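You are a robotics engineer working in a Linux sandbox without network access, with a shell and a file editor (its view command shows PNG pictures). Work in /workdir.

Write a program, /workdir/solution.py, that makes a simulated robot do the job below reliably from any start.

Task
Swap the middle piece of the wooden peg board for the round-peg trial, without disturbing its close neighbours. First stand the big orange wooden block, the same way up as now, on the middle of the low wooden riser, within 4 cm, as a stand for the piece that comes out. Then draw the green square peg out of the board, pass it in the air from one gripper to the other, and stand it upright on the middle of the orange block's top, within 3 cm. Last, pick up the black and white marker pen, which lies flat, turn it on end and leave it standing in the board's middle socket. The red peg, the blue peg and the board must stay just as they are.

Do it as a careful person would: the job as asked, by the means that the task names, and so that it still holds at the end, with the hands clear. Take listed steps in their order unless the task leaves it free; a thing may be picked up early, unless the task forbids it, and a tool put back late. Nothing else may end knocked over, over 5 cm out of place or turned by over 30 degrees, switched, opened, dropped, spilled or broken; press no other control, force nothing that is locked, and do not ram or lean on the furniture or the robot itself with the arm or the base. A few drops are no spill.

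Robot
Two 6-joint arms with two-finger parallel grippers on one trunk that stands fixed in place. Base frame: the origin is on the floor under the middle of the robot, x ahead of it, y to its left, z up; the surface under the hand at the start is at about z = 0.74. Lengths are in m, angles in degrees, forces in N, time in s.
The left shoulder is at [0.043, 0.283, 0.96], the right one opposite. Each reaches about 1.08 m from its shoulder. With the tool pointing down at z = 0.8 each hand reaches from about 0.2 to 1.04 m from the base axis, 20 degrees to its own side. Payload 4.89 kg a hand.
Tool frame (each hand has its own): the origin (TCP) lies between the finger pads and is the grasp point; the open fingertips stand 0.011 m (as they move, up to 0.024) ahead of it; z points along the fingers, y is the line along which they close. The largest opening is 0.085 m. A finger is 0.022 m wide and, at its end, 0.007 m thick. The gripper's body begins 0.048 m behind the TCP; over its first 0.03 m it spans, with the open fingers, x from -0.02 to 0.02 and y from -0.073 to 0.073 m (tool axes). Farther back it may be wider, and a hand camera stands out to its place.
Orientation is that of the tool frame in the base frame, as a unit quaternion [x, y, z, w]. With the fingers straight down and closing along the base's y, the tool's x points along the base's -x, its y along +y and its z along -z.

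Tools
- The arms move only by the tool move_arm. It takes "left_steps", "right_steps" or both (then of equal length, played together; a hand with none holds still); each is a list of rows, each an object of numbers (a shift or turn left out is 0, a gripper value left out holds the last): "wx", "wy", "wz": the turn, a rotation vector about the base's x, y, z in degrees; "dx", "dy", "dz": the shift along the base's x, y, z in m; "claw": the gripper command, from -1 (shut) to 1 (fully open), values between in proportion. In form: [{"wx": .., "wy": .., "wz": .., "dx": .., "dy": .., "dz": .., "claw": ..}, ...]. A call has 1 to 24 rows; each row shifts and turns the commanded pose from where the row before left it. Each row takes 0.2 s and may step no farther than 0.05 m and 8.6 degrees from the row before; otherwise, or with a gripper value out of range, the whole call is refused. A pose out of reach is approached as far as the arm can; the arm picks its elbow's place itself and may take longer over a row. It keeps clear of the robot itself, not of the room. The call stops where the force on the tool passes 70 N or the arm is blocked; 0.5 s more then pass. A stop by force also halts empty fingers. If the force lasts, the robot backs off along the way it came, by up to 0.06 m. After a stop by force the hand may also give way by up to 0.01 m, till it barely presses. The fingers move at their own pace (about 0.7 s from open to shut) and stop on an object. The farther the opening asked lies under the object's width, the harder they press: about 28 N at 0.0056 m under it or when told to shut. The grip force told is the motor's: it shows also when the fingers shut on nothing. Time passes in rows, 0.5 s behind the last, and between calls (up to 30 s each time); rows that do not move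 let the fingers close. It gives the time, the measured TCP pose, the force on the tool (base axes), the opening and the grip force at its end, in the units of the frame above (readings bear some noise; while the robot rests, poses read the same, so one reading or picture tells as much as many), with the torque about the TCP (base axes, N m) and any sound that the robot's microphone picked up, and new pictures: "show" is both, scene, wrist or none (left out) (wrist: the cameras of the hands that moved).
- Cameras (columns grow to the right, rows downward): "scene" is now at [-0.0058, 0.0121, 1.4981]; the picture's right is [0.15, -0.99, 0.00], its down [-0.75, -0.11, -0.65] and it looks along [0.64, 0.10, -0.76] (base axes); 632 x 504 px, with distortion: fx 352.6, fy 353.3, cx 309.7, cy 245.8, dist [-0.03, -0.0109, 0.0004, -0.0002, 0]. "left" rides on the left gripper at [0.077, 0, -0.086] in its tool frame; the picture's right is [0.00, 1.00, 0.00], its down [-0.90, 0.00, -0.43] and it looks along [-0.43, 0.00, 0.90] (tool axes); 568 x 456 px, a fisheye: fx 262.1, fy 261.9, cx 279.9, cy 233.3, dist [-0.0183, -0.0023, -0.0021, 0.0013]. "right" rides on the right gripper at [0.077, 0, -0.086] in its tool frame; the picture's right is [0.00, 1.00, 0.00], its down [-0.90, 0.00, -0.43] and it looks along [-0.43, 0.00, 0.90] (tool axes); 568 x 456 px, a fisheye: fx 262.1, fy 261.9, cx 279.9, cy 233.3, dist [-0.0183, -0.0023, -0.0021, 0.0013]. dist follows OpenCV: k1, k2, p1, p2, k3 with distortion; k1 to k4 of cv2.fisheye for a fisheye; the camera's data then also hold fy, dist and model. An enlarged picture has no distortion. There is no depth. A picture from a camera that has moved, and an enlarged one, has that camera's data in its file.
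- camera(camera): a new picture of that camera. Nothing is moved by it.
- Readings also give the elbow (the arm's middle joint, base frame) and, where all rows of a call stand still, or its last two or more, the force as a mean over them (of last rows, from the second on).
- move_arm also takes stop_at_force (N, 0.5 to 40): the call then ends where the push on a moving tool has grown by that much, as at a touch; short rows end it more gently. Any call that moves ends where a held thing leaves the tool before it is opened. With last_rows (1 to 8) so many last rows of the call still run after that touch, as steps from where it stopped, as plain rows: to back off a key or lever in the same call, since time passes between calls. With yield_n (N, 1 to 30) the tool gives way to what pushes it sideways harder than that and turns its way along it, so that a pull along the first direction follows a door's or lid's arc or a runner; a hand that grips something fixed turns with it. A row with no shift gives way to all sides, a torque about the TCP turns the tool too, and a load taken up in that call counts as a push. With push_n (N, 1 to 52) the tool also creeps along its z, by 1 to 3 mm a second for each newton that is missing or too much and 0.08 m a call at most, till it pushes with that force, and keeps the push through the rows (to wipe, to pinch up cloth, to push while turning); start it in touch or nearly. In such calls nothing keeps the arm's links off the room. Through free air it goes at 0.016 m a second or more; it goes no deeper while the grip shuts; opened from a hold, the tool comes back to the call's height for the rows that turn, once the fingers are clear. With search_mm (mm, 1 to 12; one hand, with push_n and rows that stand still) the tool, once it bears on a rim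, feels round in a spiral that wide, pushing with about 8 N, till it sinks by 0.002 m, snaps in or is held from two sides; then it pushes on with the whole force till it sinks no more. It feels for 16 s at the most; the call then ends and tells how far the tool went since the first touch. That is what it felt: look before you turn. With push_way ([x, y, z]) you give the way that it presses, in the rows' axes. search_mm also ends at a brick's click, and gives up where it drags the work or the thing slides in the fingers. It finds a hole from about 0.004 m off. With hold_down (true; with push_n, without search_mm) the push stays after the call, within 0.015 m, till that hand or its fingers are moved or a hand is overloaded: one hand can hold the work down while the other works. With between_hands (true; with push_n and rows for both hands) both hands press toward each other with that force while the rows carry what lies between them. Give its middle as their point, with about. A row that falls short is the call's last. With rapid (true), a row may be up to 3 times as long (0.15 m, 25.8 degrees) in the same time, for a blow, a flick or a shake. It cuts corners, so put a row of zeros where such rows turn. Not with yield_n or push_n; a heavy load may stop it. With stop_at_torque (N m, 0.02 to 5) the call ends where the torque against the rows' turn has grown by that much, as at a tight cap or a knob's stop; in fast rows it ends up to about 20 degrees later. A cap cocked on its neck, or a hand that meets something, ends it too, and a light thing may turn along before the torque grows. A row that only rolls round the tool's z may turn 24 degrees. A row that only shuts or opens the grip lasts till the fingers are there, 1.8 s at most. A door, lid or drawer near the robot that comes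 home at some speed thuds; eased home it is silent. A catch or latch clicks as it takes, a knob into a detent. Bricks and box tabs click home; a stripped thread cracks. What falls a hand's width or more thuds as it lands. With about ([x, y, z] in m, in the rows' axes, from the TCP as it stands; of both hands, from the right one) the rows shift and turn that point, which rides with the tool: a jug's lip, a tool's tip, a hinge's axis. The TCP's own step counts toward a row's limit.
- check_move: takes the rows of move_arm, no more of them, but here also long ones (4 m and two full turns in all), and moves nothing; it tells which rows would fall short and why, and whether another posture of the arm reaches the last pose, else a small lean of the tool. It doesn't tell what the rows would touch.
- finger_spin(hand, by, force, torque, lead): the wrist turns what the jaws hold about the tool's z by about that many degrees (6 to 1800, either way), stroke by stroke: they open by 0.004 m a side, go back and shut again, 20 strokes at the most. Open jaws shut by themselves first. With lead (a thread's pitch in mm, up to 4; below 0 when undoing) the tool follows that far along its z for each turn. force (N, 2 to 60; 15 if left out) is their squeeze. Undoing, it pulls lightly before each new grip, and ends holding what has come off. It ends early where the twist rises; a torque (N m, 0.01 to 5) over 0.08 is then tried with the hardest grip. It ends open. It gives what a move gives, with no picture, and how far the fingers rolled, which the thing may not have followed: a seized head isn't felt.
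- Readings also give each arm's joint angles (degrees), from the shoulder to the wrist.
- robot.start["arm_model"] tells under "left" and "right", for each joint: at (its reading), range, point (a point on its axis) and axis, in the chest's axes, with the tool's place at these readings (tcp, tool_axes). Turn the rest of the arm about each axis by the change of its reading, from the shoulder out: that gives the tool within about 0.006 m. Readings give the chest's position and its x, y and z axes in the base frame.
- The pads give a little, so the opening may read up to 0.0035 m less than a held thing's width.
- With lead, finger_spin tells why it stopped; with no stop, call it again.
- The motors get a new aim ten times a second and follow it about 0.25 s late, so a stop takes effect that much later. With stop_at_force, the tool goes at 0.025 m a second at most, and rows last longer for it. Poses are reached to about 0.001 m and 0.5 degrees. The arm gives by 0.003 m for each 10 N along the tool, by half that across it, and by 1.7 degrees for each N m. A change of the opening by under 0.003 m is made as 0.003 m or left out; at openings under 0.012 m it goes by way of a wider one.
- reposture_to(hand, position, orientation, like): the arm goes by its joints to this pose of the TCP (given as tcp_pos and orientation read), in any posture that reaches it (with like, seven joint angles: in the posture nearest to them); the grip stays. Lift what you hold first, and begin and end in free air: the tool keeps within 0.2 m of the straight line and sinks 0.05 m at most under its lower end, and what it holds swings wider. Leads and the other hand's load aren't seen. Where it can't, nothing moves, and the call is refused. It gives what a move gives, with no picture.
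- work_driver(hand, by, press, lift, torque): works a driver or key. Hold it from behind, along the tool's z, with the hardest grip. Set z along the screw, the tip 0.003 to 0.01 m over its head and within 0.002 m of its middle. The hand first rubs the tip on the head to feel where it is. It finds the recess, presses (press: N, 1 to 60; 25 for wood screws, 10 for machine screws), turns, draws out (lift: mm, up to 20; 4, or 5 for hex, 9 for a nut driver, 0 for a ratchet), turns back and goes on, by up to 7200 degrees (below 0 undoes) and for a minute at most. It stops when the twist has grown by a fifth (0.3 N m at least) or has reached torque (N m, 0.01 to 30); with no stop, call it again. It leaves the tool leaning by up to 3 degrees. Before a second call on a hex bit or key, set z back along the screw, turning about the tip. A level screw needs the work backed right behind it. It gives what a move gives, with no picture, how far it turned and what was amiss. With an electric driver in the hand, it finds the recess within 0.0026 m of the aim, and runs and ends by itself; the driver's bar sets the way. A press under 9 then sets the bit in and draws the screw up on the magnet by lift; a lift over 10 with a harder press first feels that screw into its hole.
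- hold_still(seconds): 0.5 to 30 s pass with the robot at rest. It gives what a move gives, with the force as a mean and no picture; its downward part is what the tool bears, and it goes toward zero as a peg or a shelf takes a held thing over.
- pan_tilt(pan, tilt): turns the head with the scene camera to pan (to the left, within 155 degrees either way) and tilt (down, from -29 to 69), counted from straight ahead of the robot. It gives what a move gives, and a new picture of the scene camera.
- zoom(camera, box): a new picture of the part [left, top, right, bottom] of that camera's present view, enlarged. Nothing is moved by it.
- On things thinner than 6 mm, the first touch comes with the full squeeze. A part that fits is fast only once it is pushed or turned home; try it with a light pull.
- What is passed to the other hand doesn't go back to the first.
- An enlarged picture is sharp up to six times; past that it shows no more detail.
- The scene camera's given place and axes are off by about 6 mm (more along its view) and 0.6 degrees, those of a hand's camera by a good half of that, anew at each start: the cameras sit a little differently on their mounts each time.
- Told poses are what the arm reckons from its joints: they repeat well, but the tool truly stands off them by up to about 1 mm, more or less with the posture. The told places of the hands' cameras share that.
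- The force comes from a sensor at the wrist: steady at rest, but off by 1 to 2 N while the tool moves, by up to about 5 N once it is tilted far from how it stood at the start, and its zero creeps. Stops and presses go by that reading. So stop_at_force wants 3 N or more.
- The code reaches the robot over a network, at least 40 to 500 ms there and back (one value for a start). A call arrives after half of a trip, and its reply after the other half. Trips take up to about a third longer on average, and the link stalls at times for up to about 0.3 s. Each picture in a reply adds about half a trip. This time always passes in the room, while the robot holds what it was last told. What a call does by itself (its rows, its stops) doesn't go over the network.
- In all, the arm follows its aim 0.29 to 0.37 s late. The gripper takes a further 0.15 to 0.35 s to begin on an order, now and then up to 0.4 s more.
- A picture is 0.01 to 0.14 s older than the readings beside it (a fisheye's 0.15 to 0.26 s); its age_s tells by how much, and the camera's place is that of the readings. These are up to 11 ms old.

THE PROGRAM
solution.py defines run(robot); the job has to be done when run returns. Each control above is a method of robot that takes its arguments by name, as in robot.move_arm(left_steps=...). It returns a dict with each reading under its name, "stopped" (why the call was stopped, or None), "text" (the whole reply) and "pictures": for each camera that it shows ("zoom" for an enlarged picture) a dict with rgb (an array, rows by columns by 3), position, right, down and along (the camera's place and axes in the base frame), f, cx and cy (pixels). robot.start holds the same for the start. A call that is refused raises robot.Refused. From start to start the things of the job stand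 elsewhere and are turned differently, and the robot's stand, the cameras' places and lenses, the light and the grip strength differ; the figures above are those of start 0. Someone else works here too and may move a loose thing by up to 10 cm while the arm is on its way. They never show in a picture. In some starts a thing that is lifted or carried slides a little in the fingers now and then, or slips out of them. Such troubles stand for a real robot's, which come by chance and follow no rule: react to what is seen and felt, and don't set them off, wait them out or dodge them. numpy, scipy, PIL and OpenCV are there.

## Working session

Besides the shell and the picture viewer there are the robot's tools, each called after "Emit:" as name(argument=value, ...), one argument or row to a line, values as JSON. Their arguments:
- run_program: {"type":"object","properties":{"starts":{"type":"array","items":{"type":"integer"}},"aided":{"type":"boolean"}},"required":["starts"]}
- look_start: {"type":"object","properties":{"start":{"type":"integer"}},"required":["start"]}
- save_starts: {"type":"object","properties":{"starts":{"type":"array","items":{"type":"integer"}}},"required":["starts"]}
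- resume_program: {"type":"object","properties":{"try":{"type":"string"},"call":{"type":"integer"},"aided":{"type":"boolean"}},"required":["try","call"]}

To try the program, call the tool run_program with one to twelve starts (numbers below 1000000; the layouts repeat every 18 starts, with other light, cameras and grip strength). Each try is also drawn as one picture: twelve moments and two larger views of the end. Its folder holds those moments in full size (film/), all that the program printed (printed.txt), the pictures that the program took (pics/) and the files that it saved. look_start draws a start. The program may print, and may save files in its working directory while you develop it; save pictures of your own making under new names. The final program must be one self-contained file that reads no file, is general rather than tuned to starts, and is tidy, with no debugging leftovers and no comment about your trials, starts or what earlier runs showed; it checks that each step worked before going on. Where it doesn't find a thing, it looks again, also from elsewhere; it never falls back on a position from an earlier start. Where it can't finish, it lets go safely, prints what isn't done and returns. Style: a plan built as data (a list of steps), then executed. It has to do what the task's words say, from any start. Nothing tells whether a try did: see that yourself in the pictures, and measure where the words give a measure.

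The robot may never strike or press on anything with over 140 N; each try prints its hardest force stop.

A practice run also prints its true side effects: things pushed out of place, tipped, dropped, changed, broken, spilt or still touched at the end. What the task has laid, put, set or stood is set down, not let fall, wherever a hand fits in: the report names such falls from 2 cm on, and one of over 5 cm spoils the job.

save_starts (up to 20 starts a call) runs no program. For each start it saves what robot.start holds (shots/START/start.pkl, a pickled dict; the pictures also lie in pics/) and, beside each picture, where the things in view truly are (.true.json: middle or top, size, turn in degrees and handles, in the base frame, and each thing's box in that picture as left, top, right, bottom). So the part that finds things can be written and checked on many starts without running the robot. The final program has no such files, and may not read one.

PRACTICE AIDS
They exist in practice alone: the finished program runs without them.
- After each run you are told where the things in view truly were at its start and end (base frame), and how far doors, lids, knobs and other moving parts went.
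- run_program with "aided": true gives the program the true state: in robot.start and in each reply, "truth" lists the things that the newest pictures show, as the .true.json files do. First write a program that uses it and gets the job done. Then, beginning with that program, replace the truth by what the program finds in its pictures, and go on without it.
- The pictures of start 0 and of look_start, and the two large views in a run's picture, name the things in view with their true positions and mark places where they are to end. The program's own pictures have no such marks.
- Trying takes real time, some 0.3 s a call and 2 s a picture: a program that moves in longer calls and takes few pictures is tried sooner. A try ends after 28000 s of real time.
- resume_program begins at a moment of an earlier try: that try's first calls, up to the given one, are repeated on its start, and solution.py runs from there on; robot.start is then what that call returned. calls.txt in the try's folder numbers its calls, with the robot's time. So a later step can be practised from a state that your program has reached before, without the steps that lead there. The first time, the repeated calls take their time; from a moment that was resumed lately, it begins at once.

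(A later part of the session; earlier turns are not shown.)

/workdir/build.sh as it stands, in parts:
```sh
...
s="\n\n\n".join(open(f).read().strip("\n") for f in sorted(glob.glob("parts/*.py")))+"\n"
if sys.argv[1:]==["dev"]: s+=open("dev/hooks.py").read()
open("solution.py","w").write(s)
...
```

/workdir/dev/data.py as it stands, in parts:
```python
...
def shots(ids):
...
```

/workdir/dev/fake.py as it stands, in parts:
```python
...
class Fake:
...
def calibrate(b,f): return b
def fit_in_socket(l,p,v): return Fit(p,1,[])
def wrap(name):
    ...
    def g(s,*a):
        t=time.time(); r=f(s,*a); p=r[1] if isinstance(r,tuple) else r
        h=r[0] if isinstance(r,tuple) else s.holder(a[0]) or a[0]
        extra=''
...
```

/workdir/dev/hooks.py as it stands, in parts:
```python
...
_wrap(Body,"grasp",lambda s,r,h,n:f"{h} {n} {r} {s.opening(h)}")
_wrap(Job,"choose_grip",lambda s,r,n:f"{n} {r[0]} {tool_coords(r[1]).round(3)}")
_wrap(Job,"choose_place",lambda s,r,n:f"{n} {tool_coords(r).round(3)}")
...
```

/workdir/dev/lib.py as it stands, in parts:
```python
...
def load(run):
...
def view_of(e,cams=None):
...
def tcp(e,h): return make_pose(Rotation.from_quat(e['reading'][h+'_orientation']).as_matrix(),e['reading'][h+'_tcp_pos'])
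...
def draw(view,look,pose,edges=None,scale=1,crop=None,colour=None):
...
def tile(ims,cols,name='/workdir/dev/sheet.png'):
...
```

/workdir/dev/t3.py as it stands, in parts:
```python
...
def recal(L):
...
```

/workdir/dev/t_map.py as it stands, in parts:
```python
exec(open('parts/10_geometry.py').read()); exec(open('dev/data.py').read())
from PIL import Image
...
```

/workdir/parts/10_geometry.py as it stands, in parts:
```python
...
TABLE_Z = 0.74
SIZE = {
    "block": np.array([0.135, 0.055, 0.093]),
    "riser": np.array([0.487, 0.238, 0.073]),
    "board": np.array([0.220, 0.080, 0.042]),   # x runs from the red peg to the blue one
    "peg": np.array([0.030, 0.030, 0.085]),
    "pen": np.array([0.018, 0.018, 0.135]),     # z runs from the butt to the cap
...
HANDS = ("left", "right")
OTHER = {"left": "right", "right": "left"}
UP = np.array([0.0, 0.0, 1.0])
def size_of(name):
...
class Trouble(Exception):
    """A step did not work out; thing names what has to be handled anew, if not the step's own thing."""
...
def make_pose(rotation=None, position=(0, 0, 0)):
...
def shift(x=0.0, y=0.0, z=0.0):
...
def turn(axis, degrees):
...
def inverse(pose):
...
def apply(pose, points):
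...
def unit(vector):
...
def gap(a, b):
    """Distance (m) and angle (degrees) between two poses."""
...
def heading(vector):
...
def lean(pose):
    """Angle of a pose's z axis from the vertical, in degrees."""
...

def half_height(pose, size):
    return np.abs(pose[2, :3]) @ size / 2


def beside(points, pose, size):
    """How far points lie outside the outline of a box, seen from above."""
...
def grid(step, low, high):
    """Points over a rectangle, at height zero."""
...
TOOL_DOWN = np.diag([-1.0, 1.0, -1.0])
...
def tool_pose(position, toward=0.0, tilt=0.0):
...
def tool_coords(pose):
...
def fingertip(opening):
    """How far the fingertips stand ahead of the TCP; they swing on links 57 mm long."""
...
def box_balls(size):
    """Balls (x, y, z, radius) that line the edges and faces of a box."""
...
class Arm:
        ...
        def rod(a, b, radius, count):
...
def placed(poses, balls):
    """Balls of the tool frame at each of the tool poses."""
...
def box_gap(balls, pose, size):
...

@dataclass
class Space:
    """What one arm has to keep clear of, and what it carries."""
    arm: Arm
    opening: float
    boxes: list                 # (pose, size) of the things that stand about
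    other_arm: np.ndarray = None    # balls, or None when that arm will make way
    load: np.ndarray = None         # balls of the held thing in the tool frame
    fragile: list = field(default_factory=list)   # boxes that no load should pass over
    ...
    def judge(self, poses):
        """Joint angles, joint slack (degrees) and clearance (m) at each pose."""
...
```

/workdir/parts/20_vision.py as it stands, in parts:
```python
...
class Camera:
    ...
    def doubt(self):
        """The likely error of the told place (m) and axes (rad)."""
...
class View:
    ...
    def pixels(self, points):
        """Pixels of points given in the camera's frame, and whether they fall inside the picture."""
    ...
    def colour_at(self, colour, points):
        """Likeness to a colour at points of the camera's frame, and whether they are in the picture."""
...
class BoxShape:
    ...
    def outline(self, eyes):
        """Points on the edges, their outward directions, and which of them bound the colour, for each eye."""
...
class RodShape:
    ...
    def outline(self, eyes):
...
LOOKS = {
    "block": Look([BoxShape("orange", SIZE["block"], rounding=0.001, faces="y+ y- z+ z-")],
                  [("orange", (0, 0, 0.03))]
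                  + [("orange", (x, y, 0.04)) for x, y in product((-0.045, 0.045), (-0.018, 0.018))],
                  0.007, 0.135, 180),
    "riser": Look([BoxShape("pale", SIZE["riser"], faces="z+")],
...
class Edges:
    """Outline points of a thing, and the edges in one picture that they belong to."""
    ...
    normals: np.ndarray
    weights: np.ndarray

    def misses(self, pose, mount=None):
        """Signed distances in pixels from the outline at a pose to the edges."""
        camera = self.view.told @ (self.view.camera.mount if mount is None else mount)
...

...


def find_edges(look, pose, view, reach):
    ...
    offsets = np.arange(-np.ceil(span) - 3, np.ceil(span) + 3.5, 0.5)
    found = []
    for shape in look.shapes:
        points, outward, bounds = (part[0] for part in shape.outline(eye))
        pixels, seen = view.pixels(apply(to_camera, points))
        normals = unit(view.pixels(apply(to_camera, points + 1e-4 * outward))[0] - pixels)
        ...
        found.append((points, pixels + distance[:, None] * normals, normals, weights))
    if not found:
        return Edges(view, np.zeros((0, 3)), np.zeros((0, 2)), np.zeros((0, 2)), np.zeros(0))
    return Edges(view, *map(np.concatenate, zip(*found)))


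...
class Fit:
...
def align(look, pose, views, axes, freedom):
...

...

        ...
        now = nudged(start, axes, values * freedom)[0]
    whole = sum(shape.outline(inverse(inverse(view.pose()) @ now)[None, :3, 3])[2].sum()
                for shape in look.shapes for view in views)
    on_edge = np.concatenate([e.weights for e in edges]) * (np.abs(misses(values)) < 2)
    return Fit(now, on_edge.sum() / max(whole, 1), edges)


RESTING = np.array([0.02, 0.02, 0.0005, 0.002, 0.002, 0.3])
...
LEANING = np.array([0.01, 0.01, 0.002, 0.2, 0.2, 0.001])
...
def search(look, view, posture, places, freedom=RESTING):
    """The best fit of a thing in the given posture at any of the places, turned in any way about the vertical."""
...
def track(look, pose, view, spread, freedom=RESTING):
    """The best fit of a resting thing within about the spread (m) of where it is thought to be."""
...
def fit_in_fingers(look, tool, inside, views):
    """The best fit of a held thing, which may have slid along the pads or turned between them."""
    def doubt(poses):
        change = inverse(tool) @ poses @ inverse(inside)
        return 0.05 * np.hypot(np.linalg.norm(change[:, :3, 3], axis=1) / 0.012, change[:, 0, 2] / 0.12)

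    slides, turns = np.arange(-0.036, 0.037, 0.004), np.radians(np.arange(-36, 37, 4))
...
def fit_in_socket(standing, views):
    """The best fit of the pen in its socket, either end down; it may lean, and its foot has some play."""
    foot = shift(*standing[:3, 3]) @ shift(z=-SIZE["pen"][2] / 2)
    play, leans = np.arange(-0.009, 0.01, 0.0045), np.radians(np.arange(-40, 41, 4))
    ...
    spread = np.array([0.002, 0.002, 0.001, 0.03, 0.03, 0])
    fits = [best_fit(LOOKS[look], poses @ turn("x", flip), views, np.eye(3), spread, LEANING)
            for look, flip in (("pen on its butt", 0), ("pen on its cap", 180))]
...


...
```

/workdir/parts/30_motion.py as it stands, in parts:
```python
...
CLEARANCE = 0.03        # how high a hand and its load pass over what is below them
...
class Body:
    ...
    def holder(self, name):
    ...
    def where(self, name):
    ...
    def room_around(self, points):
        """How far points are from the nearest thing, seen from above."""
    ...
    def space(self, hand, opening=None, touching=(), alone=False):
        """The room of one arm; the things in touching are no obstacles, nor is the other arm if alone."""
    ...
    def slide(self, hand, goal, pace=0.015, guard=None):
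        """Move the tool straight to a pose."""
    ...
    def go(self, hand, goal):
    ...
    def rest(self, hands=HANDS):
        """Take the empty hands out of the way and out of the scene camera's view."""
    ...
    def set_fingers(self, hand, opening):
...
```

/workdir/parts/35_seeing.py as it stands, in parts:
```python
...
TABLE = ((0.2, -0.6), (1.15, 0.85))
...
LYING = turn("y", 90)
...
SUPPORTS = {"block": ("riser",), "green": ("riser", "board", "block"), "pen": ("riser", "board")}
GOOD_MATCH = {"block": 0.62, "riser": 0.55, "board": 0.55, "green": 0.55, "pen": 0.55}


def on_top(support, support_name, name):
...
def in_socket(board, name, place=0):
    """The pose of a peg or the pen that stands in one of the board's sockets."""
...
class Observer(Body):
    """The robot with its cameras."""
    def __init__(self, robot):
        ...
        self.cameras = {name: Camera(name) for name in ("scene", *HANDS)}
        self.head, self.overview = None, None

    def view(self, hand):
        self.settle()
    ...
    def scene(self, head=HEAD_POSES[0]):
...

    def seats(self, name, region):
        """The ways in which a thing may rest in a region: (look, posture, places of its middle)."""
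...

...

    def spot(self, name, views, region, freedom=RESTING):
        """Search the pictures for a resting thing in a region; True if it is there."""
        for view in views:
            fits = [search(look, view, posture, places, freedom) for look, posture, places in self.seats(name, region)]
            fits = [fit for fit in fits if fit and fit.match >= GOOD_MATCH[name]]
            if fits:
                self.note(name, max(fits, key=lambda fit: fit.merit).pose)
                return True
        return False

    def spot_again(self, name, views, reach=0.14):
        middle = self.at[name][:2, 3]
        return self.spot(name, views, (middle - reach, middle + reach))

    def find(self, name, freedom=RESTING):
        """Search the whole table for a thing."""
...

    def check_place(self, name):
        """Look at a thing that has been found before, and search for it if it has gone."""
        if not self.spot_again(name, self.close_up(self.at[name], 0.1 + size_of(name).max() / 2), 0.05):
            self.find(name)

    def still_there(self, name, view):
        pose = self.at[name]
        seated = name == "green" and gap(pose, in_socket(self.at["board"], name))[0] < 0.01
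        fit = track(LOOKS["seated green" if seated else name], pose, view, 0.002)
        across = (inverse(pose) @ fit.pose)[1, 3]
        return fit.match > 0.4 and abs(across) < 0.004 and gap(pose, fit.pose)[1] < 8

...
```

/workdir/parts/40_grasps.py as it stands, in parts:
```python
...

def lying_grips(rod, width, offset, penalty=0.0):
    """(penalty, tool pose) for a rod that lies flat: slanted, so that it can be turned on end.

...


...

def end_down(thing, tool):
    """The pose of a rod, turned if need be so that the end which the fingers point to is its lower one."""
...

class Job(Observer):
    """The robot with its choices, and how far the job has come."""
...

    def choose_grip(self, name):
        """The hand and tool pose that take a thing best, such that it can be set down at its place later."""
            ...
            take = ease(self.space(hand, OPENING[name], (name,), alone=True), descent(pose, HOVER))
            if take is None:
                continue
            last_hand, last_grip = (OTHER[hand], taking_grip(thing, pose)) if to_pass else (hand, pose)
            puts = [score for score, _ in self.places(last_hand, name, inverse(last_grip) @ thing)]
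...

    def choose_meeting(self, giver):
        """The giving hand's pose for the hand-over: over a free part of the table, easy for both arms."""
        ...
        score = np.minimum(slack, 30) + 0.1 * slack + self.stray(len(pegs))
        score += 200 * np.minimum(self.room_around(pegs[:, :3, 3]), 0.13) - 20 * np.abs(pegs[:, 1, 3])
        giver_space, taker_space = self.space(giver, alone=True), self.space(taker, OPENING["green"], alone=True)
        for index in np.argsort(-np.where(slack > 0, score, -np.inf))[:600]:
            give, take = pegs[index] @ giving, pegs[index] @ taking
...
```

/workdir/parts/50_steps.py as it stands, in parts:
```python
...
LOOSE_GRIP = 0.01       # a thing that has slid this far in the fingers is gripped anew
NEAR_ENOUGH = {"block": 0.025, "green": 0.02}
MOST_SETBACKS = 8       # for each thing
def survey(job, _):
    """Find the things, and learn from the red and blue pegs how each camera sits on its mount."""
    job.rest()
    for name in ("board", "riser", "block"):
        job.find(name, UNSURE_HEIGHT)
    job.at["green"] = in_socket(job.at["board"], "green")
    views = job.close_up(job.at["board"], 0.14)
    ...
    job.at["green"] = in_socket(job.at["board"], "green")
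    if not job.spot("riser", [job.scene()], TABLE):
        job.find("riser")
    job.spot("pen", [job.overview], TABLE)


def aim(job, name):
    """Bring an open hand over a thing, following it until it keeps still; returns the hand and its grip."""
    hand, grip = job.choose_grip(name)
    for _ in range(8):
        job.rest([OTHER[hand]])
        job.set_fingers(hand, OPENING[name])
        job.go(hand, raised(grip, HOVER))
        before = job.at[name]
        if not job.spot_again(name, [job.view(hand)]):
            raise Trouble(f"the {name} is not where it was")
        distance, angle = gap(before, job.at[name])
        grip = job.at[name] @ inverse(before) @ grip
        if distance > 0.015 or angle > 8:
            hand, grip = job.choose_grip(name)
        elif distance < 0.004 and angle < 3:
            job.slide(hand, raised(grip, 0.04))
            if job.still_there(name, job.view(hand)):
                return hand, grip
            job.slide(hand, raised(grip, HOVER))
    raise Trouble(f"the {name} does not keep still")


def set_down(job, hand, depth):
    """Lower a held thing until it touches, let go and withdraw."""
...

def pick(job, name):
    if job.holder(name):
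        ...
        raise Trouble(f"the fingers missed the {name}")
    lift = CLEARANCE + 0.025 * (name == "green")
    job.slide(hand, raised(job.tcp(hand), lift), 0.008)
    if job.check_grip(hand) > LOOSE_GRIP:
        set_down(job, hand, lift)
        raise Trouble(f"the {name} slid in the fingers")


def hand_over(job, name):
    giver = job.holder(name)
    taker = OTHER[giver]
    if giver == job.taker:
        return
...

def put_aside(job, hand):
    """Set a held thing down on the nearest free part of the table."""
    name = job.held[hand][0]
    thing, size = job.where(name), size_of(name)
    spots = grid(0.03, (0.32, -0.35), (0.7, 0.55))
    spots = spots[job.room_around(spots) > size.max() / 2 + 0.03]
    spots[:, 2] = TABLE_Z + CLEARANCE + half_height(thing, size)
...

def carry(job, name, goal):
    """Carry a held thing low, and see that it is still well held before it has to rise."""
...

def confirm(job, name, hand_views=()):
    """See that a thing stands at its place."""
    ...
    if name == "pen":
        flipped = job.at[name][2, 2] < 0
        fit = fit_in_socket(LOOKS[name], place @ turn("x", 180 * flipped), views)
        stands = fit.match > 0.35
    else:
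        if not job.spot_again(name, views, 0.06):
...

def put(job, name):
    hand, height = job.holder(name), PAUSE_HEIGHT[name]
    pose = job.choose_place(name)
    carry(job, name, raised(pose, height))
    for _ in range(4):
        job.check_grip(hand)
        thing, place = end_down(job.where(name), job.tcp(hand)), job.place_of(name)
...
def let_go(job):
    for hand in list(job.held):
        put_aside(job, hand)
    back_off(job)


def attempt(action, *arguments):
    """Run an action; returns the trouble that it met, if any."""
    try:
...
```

View /workdir/start0/pics/000_scene.png

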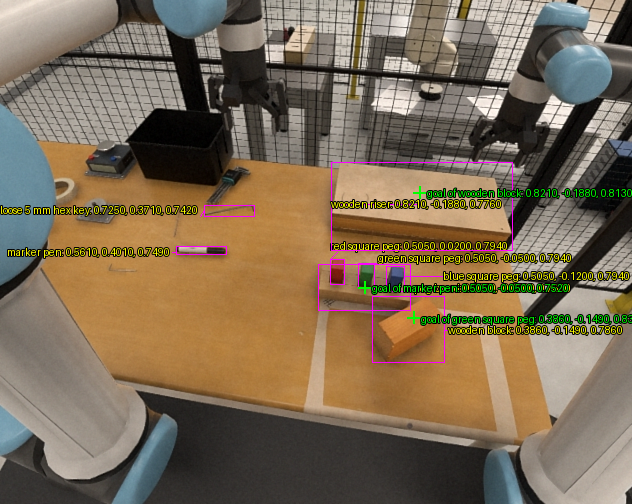

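```bash
cd /workdir && rm -rf dev/parts_v2 && cp -r parts dev/parts_v2 && python3 - <<'PY'
import re
def sub(f,a,b,n=1):
    s=open(f).read(); assert s.count(a)==n,(f,a,s.count(a)); open(f,'w').write(s.replace(a,b))
V='parts/20_vision.py'
sub(V,'''    weights: np.ndarray

    def misses''','''    weights: np.ndarray
    whole: int          # how many outline points were looked for, in the picture or out of it

    def misses''')
sub(V,'''    found = []
    for shape in look.shapes:
        points, outward, bounds = (part[0] for part in shape.outline(eye))
''','''    found, whole = [(np.zeros((0, 3)), np.zeros((0, 2)), np.zeros((0, 2)), np.zeros(0))], 0
    for shape in look.shapes:
        points, outward, bounds = (part[0] for part in shape.outline(eye))
        whole += bounds.sum()
''')
sub(V,'''    if not found:
        return Edges(view, np.zeros((0, 3)), np.zeros((0, 2)), np.zeros((0, 2)), np.zeros(0))
    return Edges(view, *map(np.concatenate, zip(*found)))''','''    return Edges(view, *map(np.concatenate, zip(*found)), whole)''')
sub(V,'''    whole = sum(shape.outline(inverse(inverse(view.pose()) @ now)[None, :3, 3])[2].sum()
                for shape in look.shapes for view in views)
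''','')
sub(V,'on_edge.sum() / max(whole, 1), edges)','on_edge.sum() / max(sum(e.whole for e in edges), 1), edges)')

S='parts/35_seeing.py'
sub(S,'''            fits = [search(look, view, posture, places, freedom) for look, posture, places in self.seats(name, region)]
            fits =''','''            fits = [search(look, view, posture, places, freedom) for look, posture, places in self.seats(name, region)]
            if name == "pen" and self.socket_free():
                fits.append(fit_in_socket(in_socket(self.at["board"], name), [view]))
            fits =''')
sub(S,'''    def spot(self, name''','''    def socket_free(self):
        return "green" not in self.at or not self.in_board("green")

    def spot(self, name''')
sub(S,'''    def check_place(self, name):
        """Look at a thing that has been found before, and search for it if it has gone."""
        if not self.spot_again(name, self.close_up(self.at[name], 0.1 + size_of(name).max() / 2), 0.05):
            self.find(name)

    def still_there(self, name, view):
        pose = self.at[name]
        seated = name == "green" and gap(pose, in_socket(self.at["board"], name))[0] < 0.01
        fit = track(LOOKS["seated green" if seated else name], pose, view, 0.002)
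        across = (inverse(pose) @ fit.pose)[1, 3]
''','''    def still_there(self, name, hand):
        """Whether a thing is where the open fingers of a hand are about to come down on it."""
        pose = self.at[name]
        look = LOOKS["seated green" if name == "green" and self.in_board(name) else name]
        fit = track(look, pose, self.view(hand), 0.002)
        across = (fit.pose - pose)[:3, 3] @ self.tcp(hand)[:3, 1]
''')
sub(S,'''    def socket_free(self):''','''    def in_board(self, name):
        """Whether a thing has one end in the middle socket."""
        ends = apply(self.at[name], np.outer((-0.5, 0.5), UP) * size_of(name))
        return np.linalg.norm(ends - self.at["board"][:3, 3] + 0.009 * UP, axis=1).min() < 0.025

    def socket_free(self):''')

G='parts/40_grasps.py'
s=open(G).read()
a=s.index('def lying_grips'); b=s.index('def end_down')
s=s[:a]+'''def slanted_grips(rod, width, offset, penalty=0.0):
    """(penalty, tool pose) for a rod that lies or leans: slanted, so that it can be turned on end.

    The fingers lean toward the end that will be down, and touch it at the offset from its middle."""
    along = shift(*rod[:3, 3]) @ turn("z", heading(rod[:3, 2])) @ turn("y", lean(rod) - 90)
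    for roll, tilt in product(range(0, 360, 15), (45, 35, 25)):
        sin, cos = np.sin(np.radians(tilt)), np.cos(np.radians(tilt))
        ahead = offset + fingertip(width) * sin - 0.011 * cos
        above = 0.002 - width / 2 + fingertip(width) * cos + 0.011 * sin
        pose = along @ turn("x", roll) @ tool_pose((ahead, 0, above), 0, -tilt)
        if abs(pose[2, 1]) < 0.15 and pose[2, 2] < -0.4:
            yield penalty + 0.6 * (45 - tilt) + 30 * abs(pose[2, 1]), pose


def grips_of(name, pose, board):
    """The ways to take a thing. A lying one may be turned either end down; the pen stands best on its butt."""
    if name == "block":
        return list(block_grips(pose))
    if name == "green" and lean(pose) < 20:
        near_board = gap(pose, board)[0] < 0.08
        return list(standing_grips(pose, board[:3, 0] * near_board))
    width, offsets = size_of(name)[0], (0.003, 0.018) if name == "pen" else (0.018,)
    ways = [(pose, 0.0), (pose @ turn("x", 180), 8.0 * (name == "pen"))]
    return [grip for (rod, penalty), offset in product(ways, offsets) if lean(rod) < 110
            for grip in slanted_grips(rod, width, offset, penalty + 600 * (offset - offsets[0]))]


'''+s[b:]
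open(G,'w').write(s)
sub(G,'''            if take is None:
                continue
            last_hand''','''            shut = self.space(hand, size_of(name).min(), (name,), alone=True)
            if take is None or shut.judge(pose[None])[2][0] < 0.003:
                continue
            last_hand''')

T='parts/50_steps.py'
sub(T,'job.still_there(name, job.view(hand))','job.still_there(name, hand)')
sub(T,'''    job.rest()
    job.find(name)
    hand, grip = aim(job, name)
''','''    for hand in list(job.held):
        put_aside(job, hand)
    job.rest()
    job.find(name)
    hand, grip = aim(job, name)
    lift = CLEARANCE + 0.025 * job.in_board(name)
''')
sub(T,'''    lift = CLEARANCE + 0.025 * (name == "green")
''','')
sub(T,'''        flipped = job.at[name][2, 2] < 0
        fit = fit_in_socket(LOOKS[name], place @ turn("x", 180 * flipped), views)
        stands = fit.match > 0.35
''','''        fit = fit_in_socket(place, views)
        stands = fit.match > 0.35 and abs(fit.pose[2, 2]) > np.cos(np.radians(15))
''')
PY
sed -i 's/def fit_in_socket(l,p,v): return Fit(p,1,\[\])/def fit_in_socket(p,v): return Fit(p,1,[])/' dev/fake.py
cat > dev/t4.py <<'PY'
exec(open('/workdir/dev/t3.py').read().split("if __name__")[0])
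for run in sys.argv[1:]:
    L=load(run); cams=recal(L); board=L[-1]['at']['board']
    es=[e for e in L if e['R'].get('pen') and e['R']['pen']['centre'][2]>.8 and not e['held']]
    ims=[]
    for e in es[:5]:
        v=view_of(e,cams); t=time.time(); f=fit_in_socket(in_socket(board,'pen'),[v])
        print(e['clock'],e['tag'],e['cam'],((f.pose[:3,3]-e['R']['pen']['centre'])*1000).round(1),f"lean {lean(f.pose):.1f} hd {heading(f.pose[:3,2]):.0f} true {e['R']['pen']['tilt']} {e['R']['pen']['yaw']} m {f.match:.2f} merit {f.merit:.2f} {time.time()-t:.1f}s")
    # false positives: pen not in the socket
    es=[e for e in L if e['R'].get('pen') and e['R']['pen']['centre'][2]<.76 and e['cam'] in('scene','left','right') and e['R']['green']['centre'][2]>.9 and not e['held']]
    print('  absent',[round(float(fit_in_socket(in_socket(board,'pen'),[view_of(e,cams)]).match),2) for e in es[:6]])
PY
python3 dev/t4.py 007_start8 007_start1 007_start3 007_start4
```

```text
 board [ 0.82  0.42 -0.   -0.09] [0.95, 0.8, 1.0, 0.92, 0.85, 0.98, 0.8] {'scene': array([ 0.2,  2.1, -2.2]), 'left': array([-1.7,  1.4,  3. ]), 'right': array([1.9, 0.7, 2.1])}
449.4 pick/find scene [ 6.9  3.4 -2.2] lean 37.1 hd -86 true 55 -90.0 m 0.91 merit 1.62 0.6s
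456.3 pick/find scene [ 6.9  3.3 -2.2] lean 37.0 hd -86 true 55 -90.0 m 0.91 merit 1.62 0.6s
463.6 pick/find scene [ 6.9  3.3 -2.2] lean 37.1 hd -86 true 55 -90.0 m 0.91 merit 1.62 0.6s
470.0 pick/find scene [ 6.9  3.3 -2.2] lean 37.1 hd -86 true 55 -90.0 m 0.91 merit 1.62 0.5s
476.9 pick/find scene [ 6.9  3.4 -2.2] lean 37.2 hd -86 true 55 -90.0 m 0.91 merit 1.62 0.5s
  absent [0.0, 0.4, 0.34, 0.39]
 board [-0.24  0.18 -0.17  0.03] [0.98, 0.77, 0.97, 0.9, 0.78, 0.94, 1.0] {'scene': array([ 0.3, -0.7, -4.6]), 'left': array([ 1.1, -1.5, -2.9]), 'right': array([ 0.8,  0.3, -5.2])}
306.4 put left [-1.9  0.5  1.9] lean 3.9 hd 81 true 90 150.0 m 0.55 merit 1.10 0.6s
306.4 put/confirm zoom [-0.8 -0.7  0.7] lean 1.9 hd 172 true 90 150.0 m 0.85 merit 1.53 0.6s
313.2 finish/confirm zoom [-15.8  32.5  -9.8] lean 40.2 hd 96 true 90 150.0 m 0.00 merit 0.00 0.5s
313.2 finish/confirm zoom [-15.8  32.5  -9.8] lean 40.2 hd 96 true 90 150.0 m 0.00 merit 0.00 0.5s
313.2 finish/confirm zoom [-1.8 -0.5  1.7] lean 1.7 hd 171 true 90 150.0 m 0.91 merit 1.61 0.5s
  absent [0.0, 0.5, 0.03, 0.0, 0.07, 0.1]
 board [ 0.45  0.09  0.03 -0.34] [1.0, 0.76, 0.97, 0.78, 0.76, 0.97, 0.98] {'scene': array([ 2.2, -1.5, -0.5]), 'left': array([3.2, 4.5, 3. ]), 'right': array([2.9, 1.9, 1.8])}
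454.8 put left [1.7 1.1 0.6] lean 2.3 hd -84 true 90 -85.0 m 0.57 merit 1.13 0.6s
454.8 put/confirm zoom [ 1.7 -0.  -1. ] lean 3.0 hd 16 true 90 -85.0 m 0.89 merit 1.69 0.6s
461.6 finish/confirm zoom [-11.   34.5  -9.6] lean 40.2 hd 96 true 90 -85.0 m 0.00 merit 0.00 0.5s
461.6 finish/confirm zoom [-11.   34.5  -9.6] lean 40.2 hd 96 true 90 -85.0 m 0.00 merit 0.00 0.5s
461.6 finish/confirm zoom [ 1.8 -0.  -0.9] lean 2.4 hd 16 true 90 -85.0 m 0.94 merit 1.76 0.5s
  absent [0.0, 0.4, 0.0, 0.0, 0.0, 0.4]
 board [ 1.52 -0.62  0.05 -0.08] [0.96, 0.91, 1.0, 0.89, 0.78, 0.94, 0.99] {'scene': array([ 0.3, -0.2, -3.7]), 'left': array([-0.1, -0.9, -3. ]), 'right': array([0.1, 3.2, 7.7])}
410.0 put right [ 0.  -5.6  1.6] lean 5.1 hd 89 true 90 95.0 m 0.67 merit 1.35 0.6s
410.0 put/confirm zoom [-2.5 -0.2  0.7] lean 7.0 hd -3 true 90 95.0 m 0.93 merit 1.67 0.6s
419.2 finish/confirm zoom [-14.1  33.8  -9.6] lean 40.2 hd 96 true 90 95.0 m 0.00 merit 0.00 0.5s
419.2 finish/confirm zoom [-14.1  33.8  -9.6] lean 40.2 hd 96 true 90 95.0 m 0.00 merit 0.00 0.5s
419.2 finish/confirm zoom [-1.6 -0.2 -0.9] lean 8.5 hd -3 true 90 95.0 m 0.92 merit 1.67 0.5s
  absent [0.0, 0.55, 0.0, 0.0, 0.53, 0.3]
```

```bash
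cd /workdir && cat > dev/t5.py <<'PY'
exec(open('/workdir/dev/t3.py').read().split("if __name__")[0])
ims=[]
for run in sys.argv[1:]:
    L=load(run); cams=recal(L); board=L[-1]['at']['board']
    es=[e for e in L if e['R'].get('pen') and e['R']['pen']['centre'][2]<.76 and e['cam'] in('scene','left','right') and e['R']['green']['centre'][2]>.9 and not e['held']]
    for e in es[:6]:
        v=view_of(e,cams); f=fit_in_socket(in_socket(board,'pen'),[v])
        if f.match>.38:
            print(e['clock'],e['tag'],e['cam'],round(f.match,2),round(f.merit,2),lean(f.pose))
            ims.append(draw(v,LOOKS['pen on its butt' if f.pose[2,2]>0 else 'pen on its cap'],f.pose,f.edges[0],scale=5,crop=260))
tile(ims[:8],4)
PY
python3 dev/t5.py 007_start4 007_start1 007_start8 | grep -v board
```

```text
296.6 pick/find scene 0.55 0.96 50.78556901523764
347.4 pick/find scene 0.53 0.94 50.68181845427514
227.9 pick/find scene 0.5 0.96 42.13144176550492
383.6 pick/find scene 0.4 0.56 34.872895546873586
402.1 pick/aim left 0.39 0.64 62.203148502359376
```

View /workdir/dev/sheet.png

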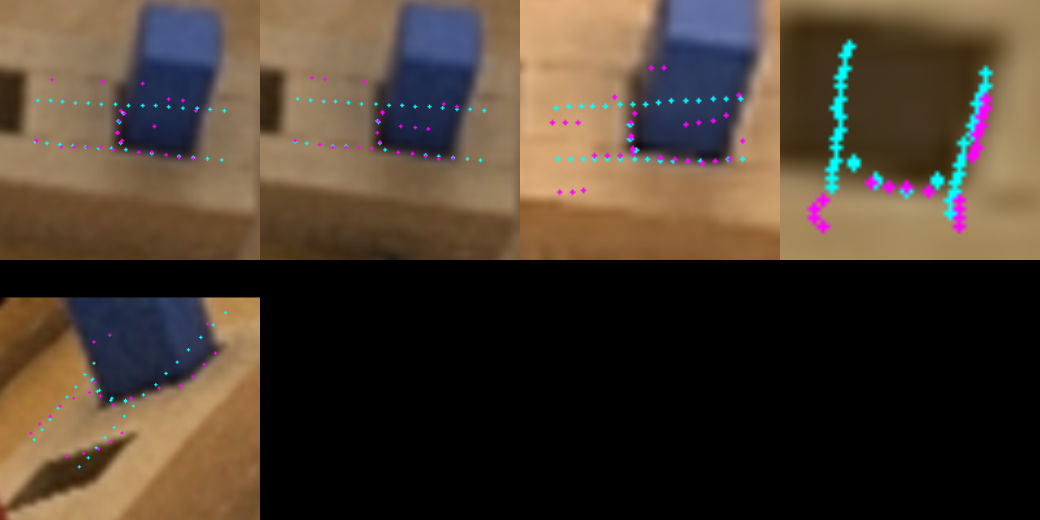

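```bash
cd /workdir && python3 - <<'PY'
def sub(f,a,b,n=1):
    s=open(f).read(); assert s.count(a)==n,(f,a,s.count(a)); open(f,'w').write(s.replace(a,b))
V='parts/20_vision.py'
sub(V,'''    foot = shift(*standing[:3, 3])''','''    def doubt(poses):
        return 1.0 * (np.abs(poses[:, 2, 2]) < np.cos(np.radians(42)))

    foot = shift(*standing[:3, 3])''')
sub(V,'spread, LEANING)','spread, LEANING, doubt)')
S='parts/35_seeing.py'
s=open(S).read()
a=s.index('    def spot(self'); b=s.index('    def spot_again')
s=s[:a]+'''    def spot(self, name, views, region, freedom=RESTING):
        """Search pictures for a resting thing in a region until one shows it clearly; True if it is there."""
        fits = []
        for view in views:
            fits += [search(look, view, posture, places, freedom) for look, posture, places in self.seats(name, region)]
            if name == "pen" and self.socket_free():
                fits.append(fit_in_socket(in_socket(self.at["board"], name), [view]))
            fits = [fit for fit in fits if fit and fit.match >= GOOD_MATCH[name] and fit.merit > fit.match]
            if any(fit.match >= CLEAR_MATCH for fit in fits):
                break
        if fits:
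            self.note(name, max(fits, key=lambda fit: fit.merit).pose)
        return bool(fits)

'''+s[b:]
s=s.replace('''"green": 0.55, "pen": 0.55}
''','''"green": 0.55, "pen": 0.55}
CLEAR_MATCH = 0.78
''')
open(S,'w').write(s)
T='parts/50_steps.py'
sub(T,'''    hand, height = job.holder(name), PAUSE_HEIGHT[name]
    pose = job.choose_place(name)
''','''    hand, height = job.holder(name), PAUSE_HEIGHT[name]
    if name == "green" and job.spot_again("block", job.close_up(job.at["block"], 0.16)):
        check_standing(job, "block")
    pose = job.choose_place(name)
''')
s=open(T).read()
a=s.index('def confirm'); b=s.index('def put(')
s=s[:a]+'''def check_standing(job, name):
    """Judge, from where it was last seen, whether a thing stands at its place."""
    offset = (job.at[name] - job.place_of(name))[:3, 3]
    slant = lean(end_down(job.at[name], make_pose(TOOL_DOWN)) if name == "pen" else job.at[name])
    if np.linalg.norm(offset) > NEAR_ENOUGH[name] or abs(offset[2]) > 0.01 or slant > 15:
        job.placed.discard(name)
        raise Trouble(f"the {name} does not stand at its place", name)
    job.placed.add(name)


def confirm(job, name, hand_views=()):
    """Look at the place where a thing should stand, and elsewhere if it does not show there."""
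    place = job.place_of(name)
    views = [*hand_views, *job.close_up(place, 0.12)]
    if name == "pen" and (fit := fit_in_socket(place, views)).match > 0.5:
        job.note(name, fit.pose)
    elif name == "pen" or not job.spot_again(name, views, 0.06):
        job.placed.discard(name)
        job.rest()
        job.find(name)
    check_standing(job, name)


'''+s[b:]
s=s.replace('NEAR_ENOUGH = {"block": 0.025, "green": 0.02}','NEAR_ENOUGH = {"block": 0.03, "green": 0.022, "pen": 0.025}')
open(T,'w').write(s)
PY
python3 --version; python3 dev/t4.py 007_start8 007_start4 | grep -v board | cut -c1-150
cat > dev/t_drop.py <<'PY'
# how often is there a way to take a dropped thing?
exec(open('/workdir/dev/fake.py').read().split("if __name__")[0])
rng=np.random.default_rng(1)
import collections; C=collections.Counter()
for i,s,T in shots(map(int,sys.argv[1:])):
    job=Job(Fake(s)); job.scene(); job.note('board',T['board']); job.at['riser']=T['riser']
    job.at['block']=job.place_of('block'); job.at['pen']=T['pen']
    def tryit(kind,name,pose,taker=None):
        job.at[name]=pose; job.taker=taker
        try: OUT.clear(); job.choose_grip(name); C[kind,1]+=1
        except Trouble: C[kind,0]+=1; print(i,kind,taker,pose[:3,3].round(2),'rel board',(inverse(T['board'])@pose)[:3,3].round(2),'hd',round(heading(pose[:3,2])),flush=True)
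    def free(pose,name,on=None):
        b=placed(pose[None],box_balls(size_of(name)))
        return all(box_gap(b,p,size_of(n))[0]>-1e-4 for n,p in job.at.items() if n!=name)
    # which hand takes the peg
    job.at['green']=in_socket(T['board'],'green'); giver,_=job.choose_grip('green'); taker=OTHER[giver]
    for k in range(3):
        while True:
            p=shift(*(T['riser'][:2,3]+rng.normal(size=2)*.07),TABLE_Z+.073+.015)@turn('z',rng.uniform(0,360))@LYING
            if free(p,'green') and beside(p[None,:3,3],T['riser'],SIZE['riser'])[0]==0: break
        tryit('peg on riser','green',p,taker)
        while True:
            a=rng.uniform(); p=shift(*(a*T['riser'][:2,3]+(1-a)*np.array([.5,0])+rng.normal(size=2)*.04),TABLE_Z+.015)@turn('z',rng.uniform(0,360))@LYING
            if free(p,'green'): break
        tryit('peg on table','green',p,taker)
    job.at['green']=job.place_of('green')
    for k in range(3):
        while True:
            p=shift(*(T['board'][:2,3]+rng.normal(size=2)*.1),TABLE_Z+.009)@turn('z',rng.uniform(0,360))@LYING
            if free(p,'pen'): break
        tryit('pen near board','pen',p)
    for hd,ln in ((0,23),(90,35),(180,23),(270,35),(45,35),(135,35),(225,35),(315,35),(0,0))[i%3::3]:
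        foot=in_socket(T['board'],'pen')@shift(z=-.0675)@turn('z',hd)
        tryit('pen in socket','pen',foot@shift(-.01*(ln>0),0,.005)@turn('y',ln)@shift(z=.0675))
print(sorted(C.items()))
PY
time python3 dev/t_drop.py 0 1 2 3 4 5 6 7 8
```

```text
Python 3.13.15
449.4 pick/find scene [ 6.9  3.4 -2.2] lean 37.1 hd -86 true 55 -90.0 m 0.91 merit 1.62 0.5s
456.3 pick/find scene [ 6.9  3.3 -2.2] lean 37.0 hd -86 true 55 -90.0 m 0.91 merit 1.62 0.5s
463.6 pick/find scene [ 6.9  3.3 -2.2] lean 37.1 hd -86 true 55 -90.0 m 0.91 merit 1.62 0.5s
470.0 pick/find scene [ 6.9  3.3 -2.2] lean 37.1 hd -86 true 55 -90.0 m 0.91 merit 1.62 0.5s
476.9 pick/find scene [ 6.9  3.4 -2.2] lean 37.2 hd -86 true 55 -90.0 m 0.91 merit 1.62 0.5s
  absent [0.0, 0.4, 0.22, 0.13]
410.0 put right [ 0.  -5.6  1.6] lean 5.1 hd 89 true 90 95.0 m 0.67 merit 1.35 0.5s
410.0 put/confirm zoom [-2.5 -0.2  0.7] lean 7.0 hd -3 true 90 95.0 m 0.93 merit 1.67 0.4s
419.2 finish/confirm zoom [-14.1  33.8  -9.6] lean 40.2 hd 96 true 90 95.0 m 0.00 merit 0.00 0.5s
419.2 finish/confirm zoom [-14.1  33.8  -9.6] lean 40.2 hd 96 true 90 95.0 m 0.00 merit 0.00 0.3s
419.2 finish/confirm zoom [-1.6 -0.2 -0.9] lean 8.5 hd -3 true 90 95.0 m 0.92 merit 1.67 0.4s
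  absent [0.0, 0.37, 0.0, 0.0, 0.43, 0.3]
0 peg on table right [0.57 0.01 0.76] rel board [-0.06  0.07 -0.01] hd -77
0 pen near board None [0.42 0.02 0.75] rel board [-0.07 -0.08 -0.01] hd 69
1 peg on riser right [ 0.93 -0.13  0.83] rel board [0.08 0.33 0.07] hd -13
1 peg on table right [0.49 0.04 0.76] rel board [-0.09 -0.11 -0.01] hd 38
1 peg on riser right [ 0.94 -0.25  0.83] rel board [0.2  0.34 0.07] hd -1
2 peg on riser right [ 0.91 -0.32  0.83] rel board [0.22 0.32 0.07] hd 176
2 peg on riser right [ 0.99 -0.17  0.83] rel board [0.07 0.4  0.07] hd 172
3 peg on riser left [ 0.85 -0.05  0.83] rel board [0.24 0.27 0.07] hd -128
3 peg on riser left [0.87 0.15 0.83] rel board [0.04 0.29 0.07] hd 24
3 pen near board None [0.49 0.17 0.75] rel board [ 0.02 -0.09 -0.01] hd 102
4 peg on table right [ 0.66 -0.06  0.76] rel board [ 0.04  0.08 -0.01] hd 77
4 peg on riser right [ 0.97 -0.21  0.83] rel board [0.19 0.39 0.07] hd -132
4 pen near board None [0.65 0.05 0.75] rel board [-0.08  0.07 -0.01] hd 98
5 peg on riser right [ 0.85 -0.07  0.83] rel board [0.07 0.36 0.07] hd 14
5 peg on riser right [ 0.89 -0.18  0.83] rel board [0.18 0.39 0.07] hd -129
6 peg on riser right [ 1.06 -0.12  0.83] rel board [0.09 0.43 0.07] hd -70
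6 peg on table right [ 0.71 -0.05  0.76] rel board [ 0.02  0.08 -0.01] hd 95
6 peg on riser right [0.97 0.01 0.83] rel board [-0.04  0.34  0.07] hd -42
6 peg on table right [ 0.55 -0.01  0.76] rel board [-0.02 -0.08 -0.01] hd -91
7 peg on riser left [1.   0.13 0.83] rel board [0.05 0.32 0.07] hd 77
7 peg on riser left [1.09 0.1  0.83] rel board [0.08 0.41 0.07] hd -174
8 peg on riser left [ 0.9  -0.    0.83] rel board [0.24 0.22 0.07] hd 59
8 peg on riser left [1.03 0.22 0.83] rel board [0.02 0.35 0.07] hd -144
[(('peg on riser', 0), 15), (('peg on riser', 1), 12), (('peg on table', 0), 5), (('peg on table', 1), 22), (('pen in socket', 1), 27), (('pen near board', 0), 3), (('pen near board', 1), 24)]
real	1m31.610s
user	1m31.605s
sys	0m0.115s
```

```bash
cd /workdir && python3 - <<'PY'
def sub(f,a,b,n=1):
    s=open(f).read(); assert s.count(a)==n,(f,a,s.count(a)); open(f,'w').write(s.replace(a,b))
def between(f,a,b,new):
    s=open(f).read(); i=s.index(a); j=s.index(b,i); open(f,'w').write(s[:i]+new+s[j:])
G='parts/40_grasps.py'
between(G,'def slanted_grips','def end_down','''def slanted_grips(rod, width, offset, tilts):
    """(tilt, tool pose) for a rod that lies or leans. The fingers touch it at the offset from its middle,
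    and are tilted toward the end that will be down once it is turned on end."""
    along = shift(*rod[:3, 3]) @ turn("z", heading(rod[:3, 2])) @ turn("y", lean(rod) - 90)
    for roll, tilt in product(range(0, 360, 15), tilts):
        sin, cos = np.sin(np.radians(tilt)), np.cos(np.radians(tilt))
        ahead = offset + fingertip(width) * sin - 0.011 * cos
        above = 0.002 - width / 2 + fingertip(width) * cos + 0.011 * abs(sin)
        pose = along @ turn("x", roll) @ tool_pose((ahead, 0, above), 0, -tilt)
        if lean(rod) < 110 and abs(pose[2, 1]) < 0.15 and pose[2, 2] < -0.4:
            yield tilt, pose


def grips_of(name, pose, board):
    """The ways to take a thing. A lying one may be turned either end down; the pen stands best on its butt."""
    if name == "block":
        return list(block_grips(pose))
    if name == "green" and lean(pose) < 20:
        near_board = gap(pose, board)[0] < 0.08
        return list(standing_grips(pose, board[:3, 0] * near_board))
    offsets = {0.003: 0, 0.018: 9} if name == "pen" else {0.018: 0}
    return [(offsets[offset] + 8 * (name == "pen" and flip > 0) + 0.6 * (45 - tilt) + 30 * abs(grip[2, 1]), grip)
            for flip, offset in product((0, 180), offsets)
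            for tilt, grip in slanted_grips(pose @ turn("x", flip), size_of(name)[0], offset, (45, 35, 25))]


def makeshift_grips(name, pose):
    """The ways to take a lying thing that do only to shift it."""
    width, _, length = size_of(name)
    return [(40 * abs(share) + 0.1 * abs(tilt), grip)
            for flip, share in product((0, 180), (0.1, 0.25, 0.4, -0.1, -0.25) if name != "block" else ())
            for tilt, grip in slanted_grips(pose @ turn("x", flip), width, share * length, range(-30, 51, 10))]


''')
sub(G,'''class Job(Observer):''','''@dataclass
class Grip:
    hand: str
    pose: np.ndarray
    makeshift: bool = False


class Job(Observer):''')
between(G,'    def choose_grip','    def choose_meeting','''    def free_grips(self, name, hand, grips):
        """(score, penalty, tool pose) for those of the grips that a hand can come down on and shut in."""
        wide, shut = (self.space(hand, width, (name,), alone=True) for width in (OPENING[name], size_of(name).min()))
        for penalty, pose in grips:
            score = ease(wide, descent(pose, HOVER))
            if score is not None and shut.judge(pose[None])[2][0] > 0.003:
                yield score, penalty, pose

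    def good_grips(self, name, thing):
        """(score, grip) for the grips on a thing with which it can be set down at its place later."""
        to_pass = name == "green" and not self.taker
        for hand in (self.taker,) if name == "green" and self.taker else HANDS:
            for take, penalty, pose in self.free_grips(name, hand, grips_of(name, thing, self.at["board"])):
                last_hand, last_grip = (OTHER[hand], taking_grip(thing, pose)) if to_pass else (hand, pose)
                puts = [score for score, _ in self.places(last_hand, name, inverse(last_grip) @ thing)]
                if puts:
                    reach = thing[:2, 3] - self.arms[hand].base[:2]
                    bonus = 5 * pose[:2, 2] @ unit(reach) if to_pass else -3 * np.linalg.norm(reach)
                    yield min(take, max(puts)) - penalty + bonus, Grip(hand, pose)

    def choose_grip(self, name):
        """The best grip on a thing; where it lies awkwardly, one that does to shift it."""
        options = list(self.good_grips(name, self.at[name])) or [
            (score - penalty + 60 * (name == "green" and hand == self.taker), Grip(hand, pose, makeshift=True))
            for hand in HANDS
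            for score, penalty, pose in self.free_grips(name, hand, makeshift_grips(name, self.at[name]))]
        return self.best(options, f"take the {name}")

    def choose_spot(self, hand):
        """The tool pose that sets a held thing on the nearest bare part of the table where it can be taken again."""
        name, inside = self.held[hand]
        thing, size = levelled(self.where(name)), size_of(name)
        spots = grid(0.05, (0.35, -0.4), (0.8, 0.6))
        spots = spots[(self.room_around(spots) > size.max() / 2 + 0.05) & (self.bareness(spots) > 0.7)]
        spots[:, 2] = TABLE_Z + half_height(thing, size)
        space = self.space(hand, OPENING[name], (name,), alone=True)
        for spot, yaw in product(sorted(spots, key=lambda spot: np.linalg.norm(spot - thing[:3, 3])),
                                 (0, 45, -45, 90, -90)):
            aside = shift(*spot) @ turn("z", yaw) @ make_pose(thing[:3, :3])
            pose = aside @ inverse(inside)
            if (ease(space, [*descent(pose, HOVER), withdrawn(name, pose)]) or 0) > 12 and any(self.good_grips(name, aside)):
                return pose
        raise Trouble(f"there is no room to put the {name} aside")

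''')
sub(G,'''- 20 * np.abs(pegs[:, 1, 3])
''','''- 20 * np.abs(pegs[:, 1, 3])
        score += 10 * self.bareness(pegs[:, :3, 3])
''')
sub('parts/10_geometry.py','''def half_height''','''def levelled(pose):
    """The pose turned as little as may be to set one of its axes vertical."""
    axis = np.argmax(np.abs(pose[2, :3]))
    rotation = Rotation.align_vectors([UP], [pose[:3, axis] * np.sign(pose[2, axis])])[0]
    return make_pose(rotation.as_matrix() @ pose[:3, :3], pose[:3, 3])


def half_height''')
S='parts/35_seeing.py'
sub(S,'''        self.head, self.overview = None, None
''','''        self.head, self.overview = None, None
        self.table = None       # a picture of the table with the arms out of the way
''')
sub(S,'''    def seats(self''','''    def bareness(self, spots):
        """For each spot, the share of the surroundings that shows as bare table."""
        patches = (spots * [1, 1, 0] + TABLE_Z * UP)[:, None] + grid(0.04, (-0.08, -0.08), (0.09, 0.09))
        return self.table.colour_at("wood", apply(inverse(self.table.pose()), patches))[0].mean(1)

    def seats(self''')
T='parts/50_steps.py'
sub(T,'''    if not job.spot("riser", [job.scene()], TABLE):
        job.find("riser")
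    job.spot("pen", [job.overview], TABLE)
''','''    job.table = job.scene()
    if not job.spot("riser", [job.table], TABLE):
        job.find("riser")
    job.spot("pen", [job.table], TABLE)
''')
between(T,'def aim','def set_down','''def aim(job, name):
    """Bring an open hand over a thing, following it until it keeps still; returns the grip."""
    grip = job.choose_grip(name)
    for _ in range(8):
        job.rest([OTHER[grip.hand]])
        job.set_fingers(grip.hand, OPENING[name])
        job.go(grip.hand, raised(grip.pose, HOVER))
        before = job.at[name]
        if not job.spot_again(name, [job.view(grip.hand)]):
            raise Trouble(f"the {name} is not where it was")
        distance, angle = gap(before, job.at[name])
        grip.pose = job.at[name] @ inverse(before) @ grip.pose
        if distance > 0.015 or angle > 8:
            grip = job.choose_grip(name)
        elif distance < 0.004 and angle < 3:
            job.slide(grip.hand, raised(grip.pose, 0.04))
            if job.still_there(name, grip.hand):
                return grip
            job.slide(grip.hand, raised(grip.pose, HOVER))
    raise Trouble(f"the {name} does not keep still")


''')
between(T,'def put_aside','def carry','')
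sub(T,'''def pick(job''','''def put_aside(job, hand):
    job.go(hand, raised(job.choose_spot(hand), CLEARANCE))
    set_down(job, hand, 2 * CLEARANCE)


def pick(job''')
sub(T,'''    hand, grip = aim(job, name)
    lift = CLEARANCE + 0.025 * job.in_board(name)
    if job.slide(hand, grip, 0.005''','''    grip = aim(job, name)
    hand, lift = grip.hand, CLEARANCE + 0.025 * job.in_board(name)
    if job.slide(hand, grip.pose, 0.005''')
sub(T,'''        raise Trouble(f"the {name} slid in the fingers")


def hand_over''','''        raise Trouble(f"the {name} slid in the fingers")
    if grip.makeshift:
        put_aside(job, hand)
        raise Trouble(f"the {name} lay awkwardly and has been shifted")


def hand_over''')
sub('dev/fake.py','''p=r[1] if isinstance(r,tuple) else r
        h=r[0] if isinstance(r,tuple) else''','''p=r.pose if isinstance(r,Grip) else r
        h=r.hand if isinstance(r,Grip) else''')
sub('dev/hooks.py','f"{n} {r[0]} {tool_coords(r[1]).round(3)}"','f"{n} {r.hand} {tool_coords(r.pose).round(3)} {r.makeshift}"')
sub('dev/t_drop.py','job.choose_grip(name); C[kind,1]+=1','''g=job.choose_grip(name); C[kind,1+g.makeshift]+=1; g.makeshift and aside(g,name)''')
sub('dev/t_drop.py','''    def tryit''','''    job.table=job.overview
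    def aside(g,name):
        job.held[g.hand]=(name,inverse(g.pose)@job.at[name]); job.reading[g.hand+'_tcp_pos']=g.pose[:3,3]; job.reading[g.hand+'_orientation']=Rotation.from_matrix(g.pose[:3,:3]).as_quat(); del job.at[name]
        t=time.time()
        try: p=job.choose_spot(g.hand); print('     aside',name,g.hand,job.taker,tool_coords(g.pose).round(2),'->',tool_coords(p).round(2),round(time.time()-t,1))
        except Trouble as e: print('    ',e)
        job.held.clear()
    def tryit''')
PY
time python3 dev/t_drop.py 0 1 2 3 4 5 6 7 8 | cut -c1-150
cat > dev/t_bare.py <<'PY'
exec(open('/workdir/dev/lib.py').read())
ims=[]
for run in sys.argv[1:]:
    L=load(run); e=[e for e in L if e['tag']=='survey' and e['cam']=='scene'][-1]; v=view_of(e)
    o=Observer.__new__(Observer); o.table=v; spots=grid(0.05,(0.35,-0.4),(0.8,0.6)); b=o.bareness(spots)
    im=v.lens['rgb'].copy(); uv,seen=v.pixels(apply(inverse(v.pose()),spots+TABLE_Z*UP))
    for u,x in zip(uv,b): cv2.circle(im,tuple(u.astype(int)),3,(0,255,0) if x>.7 else (255,0,0),-1)
    ims.append(im)
tile(ims,2)
PY
python3 dev/t_bare.py 007_start8 007_start1 007_start3 007_start4
```

```text
Traceback (most recent call last):
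  File "/workdir/dev/t_drop.py", line 23, in <module>
    job.at['green']=in_socket(T['board'],'green'); giver,_=job.choose_grip('green'); taker=OTHER[giver]
                                                   ^^^^^^^
TypeError: cannot unpack non-iterable Grip object

real	0m1.128s
user	0m1.247s
sys	0m0.074s
```

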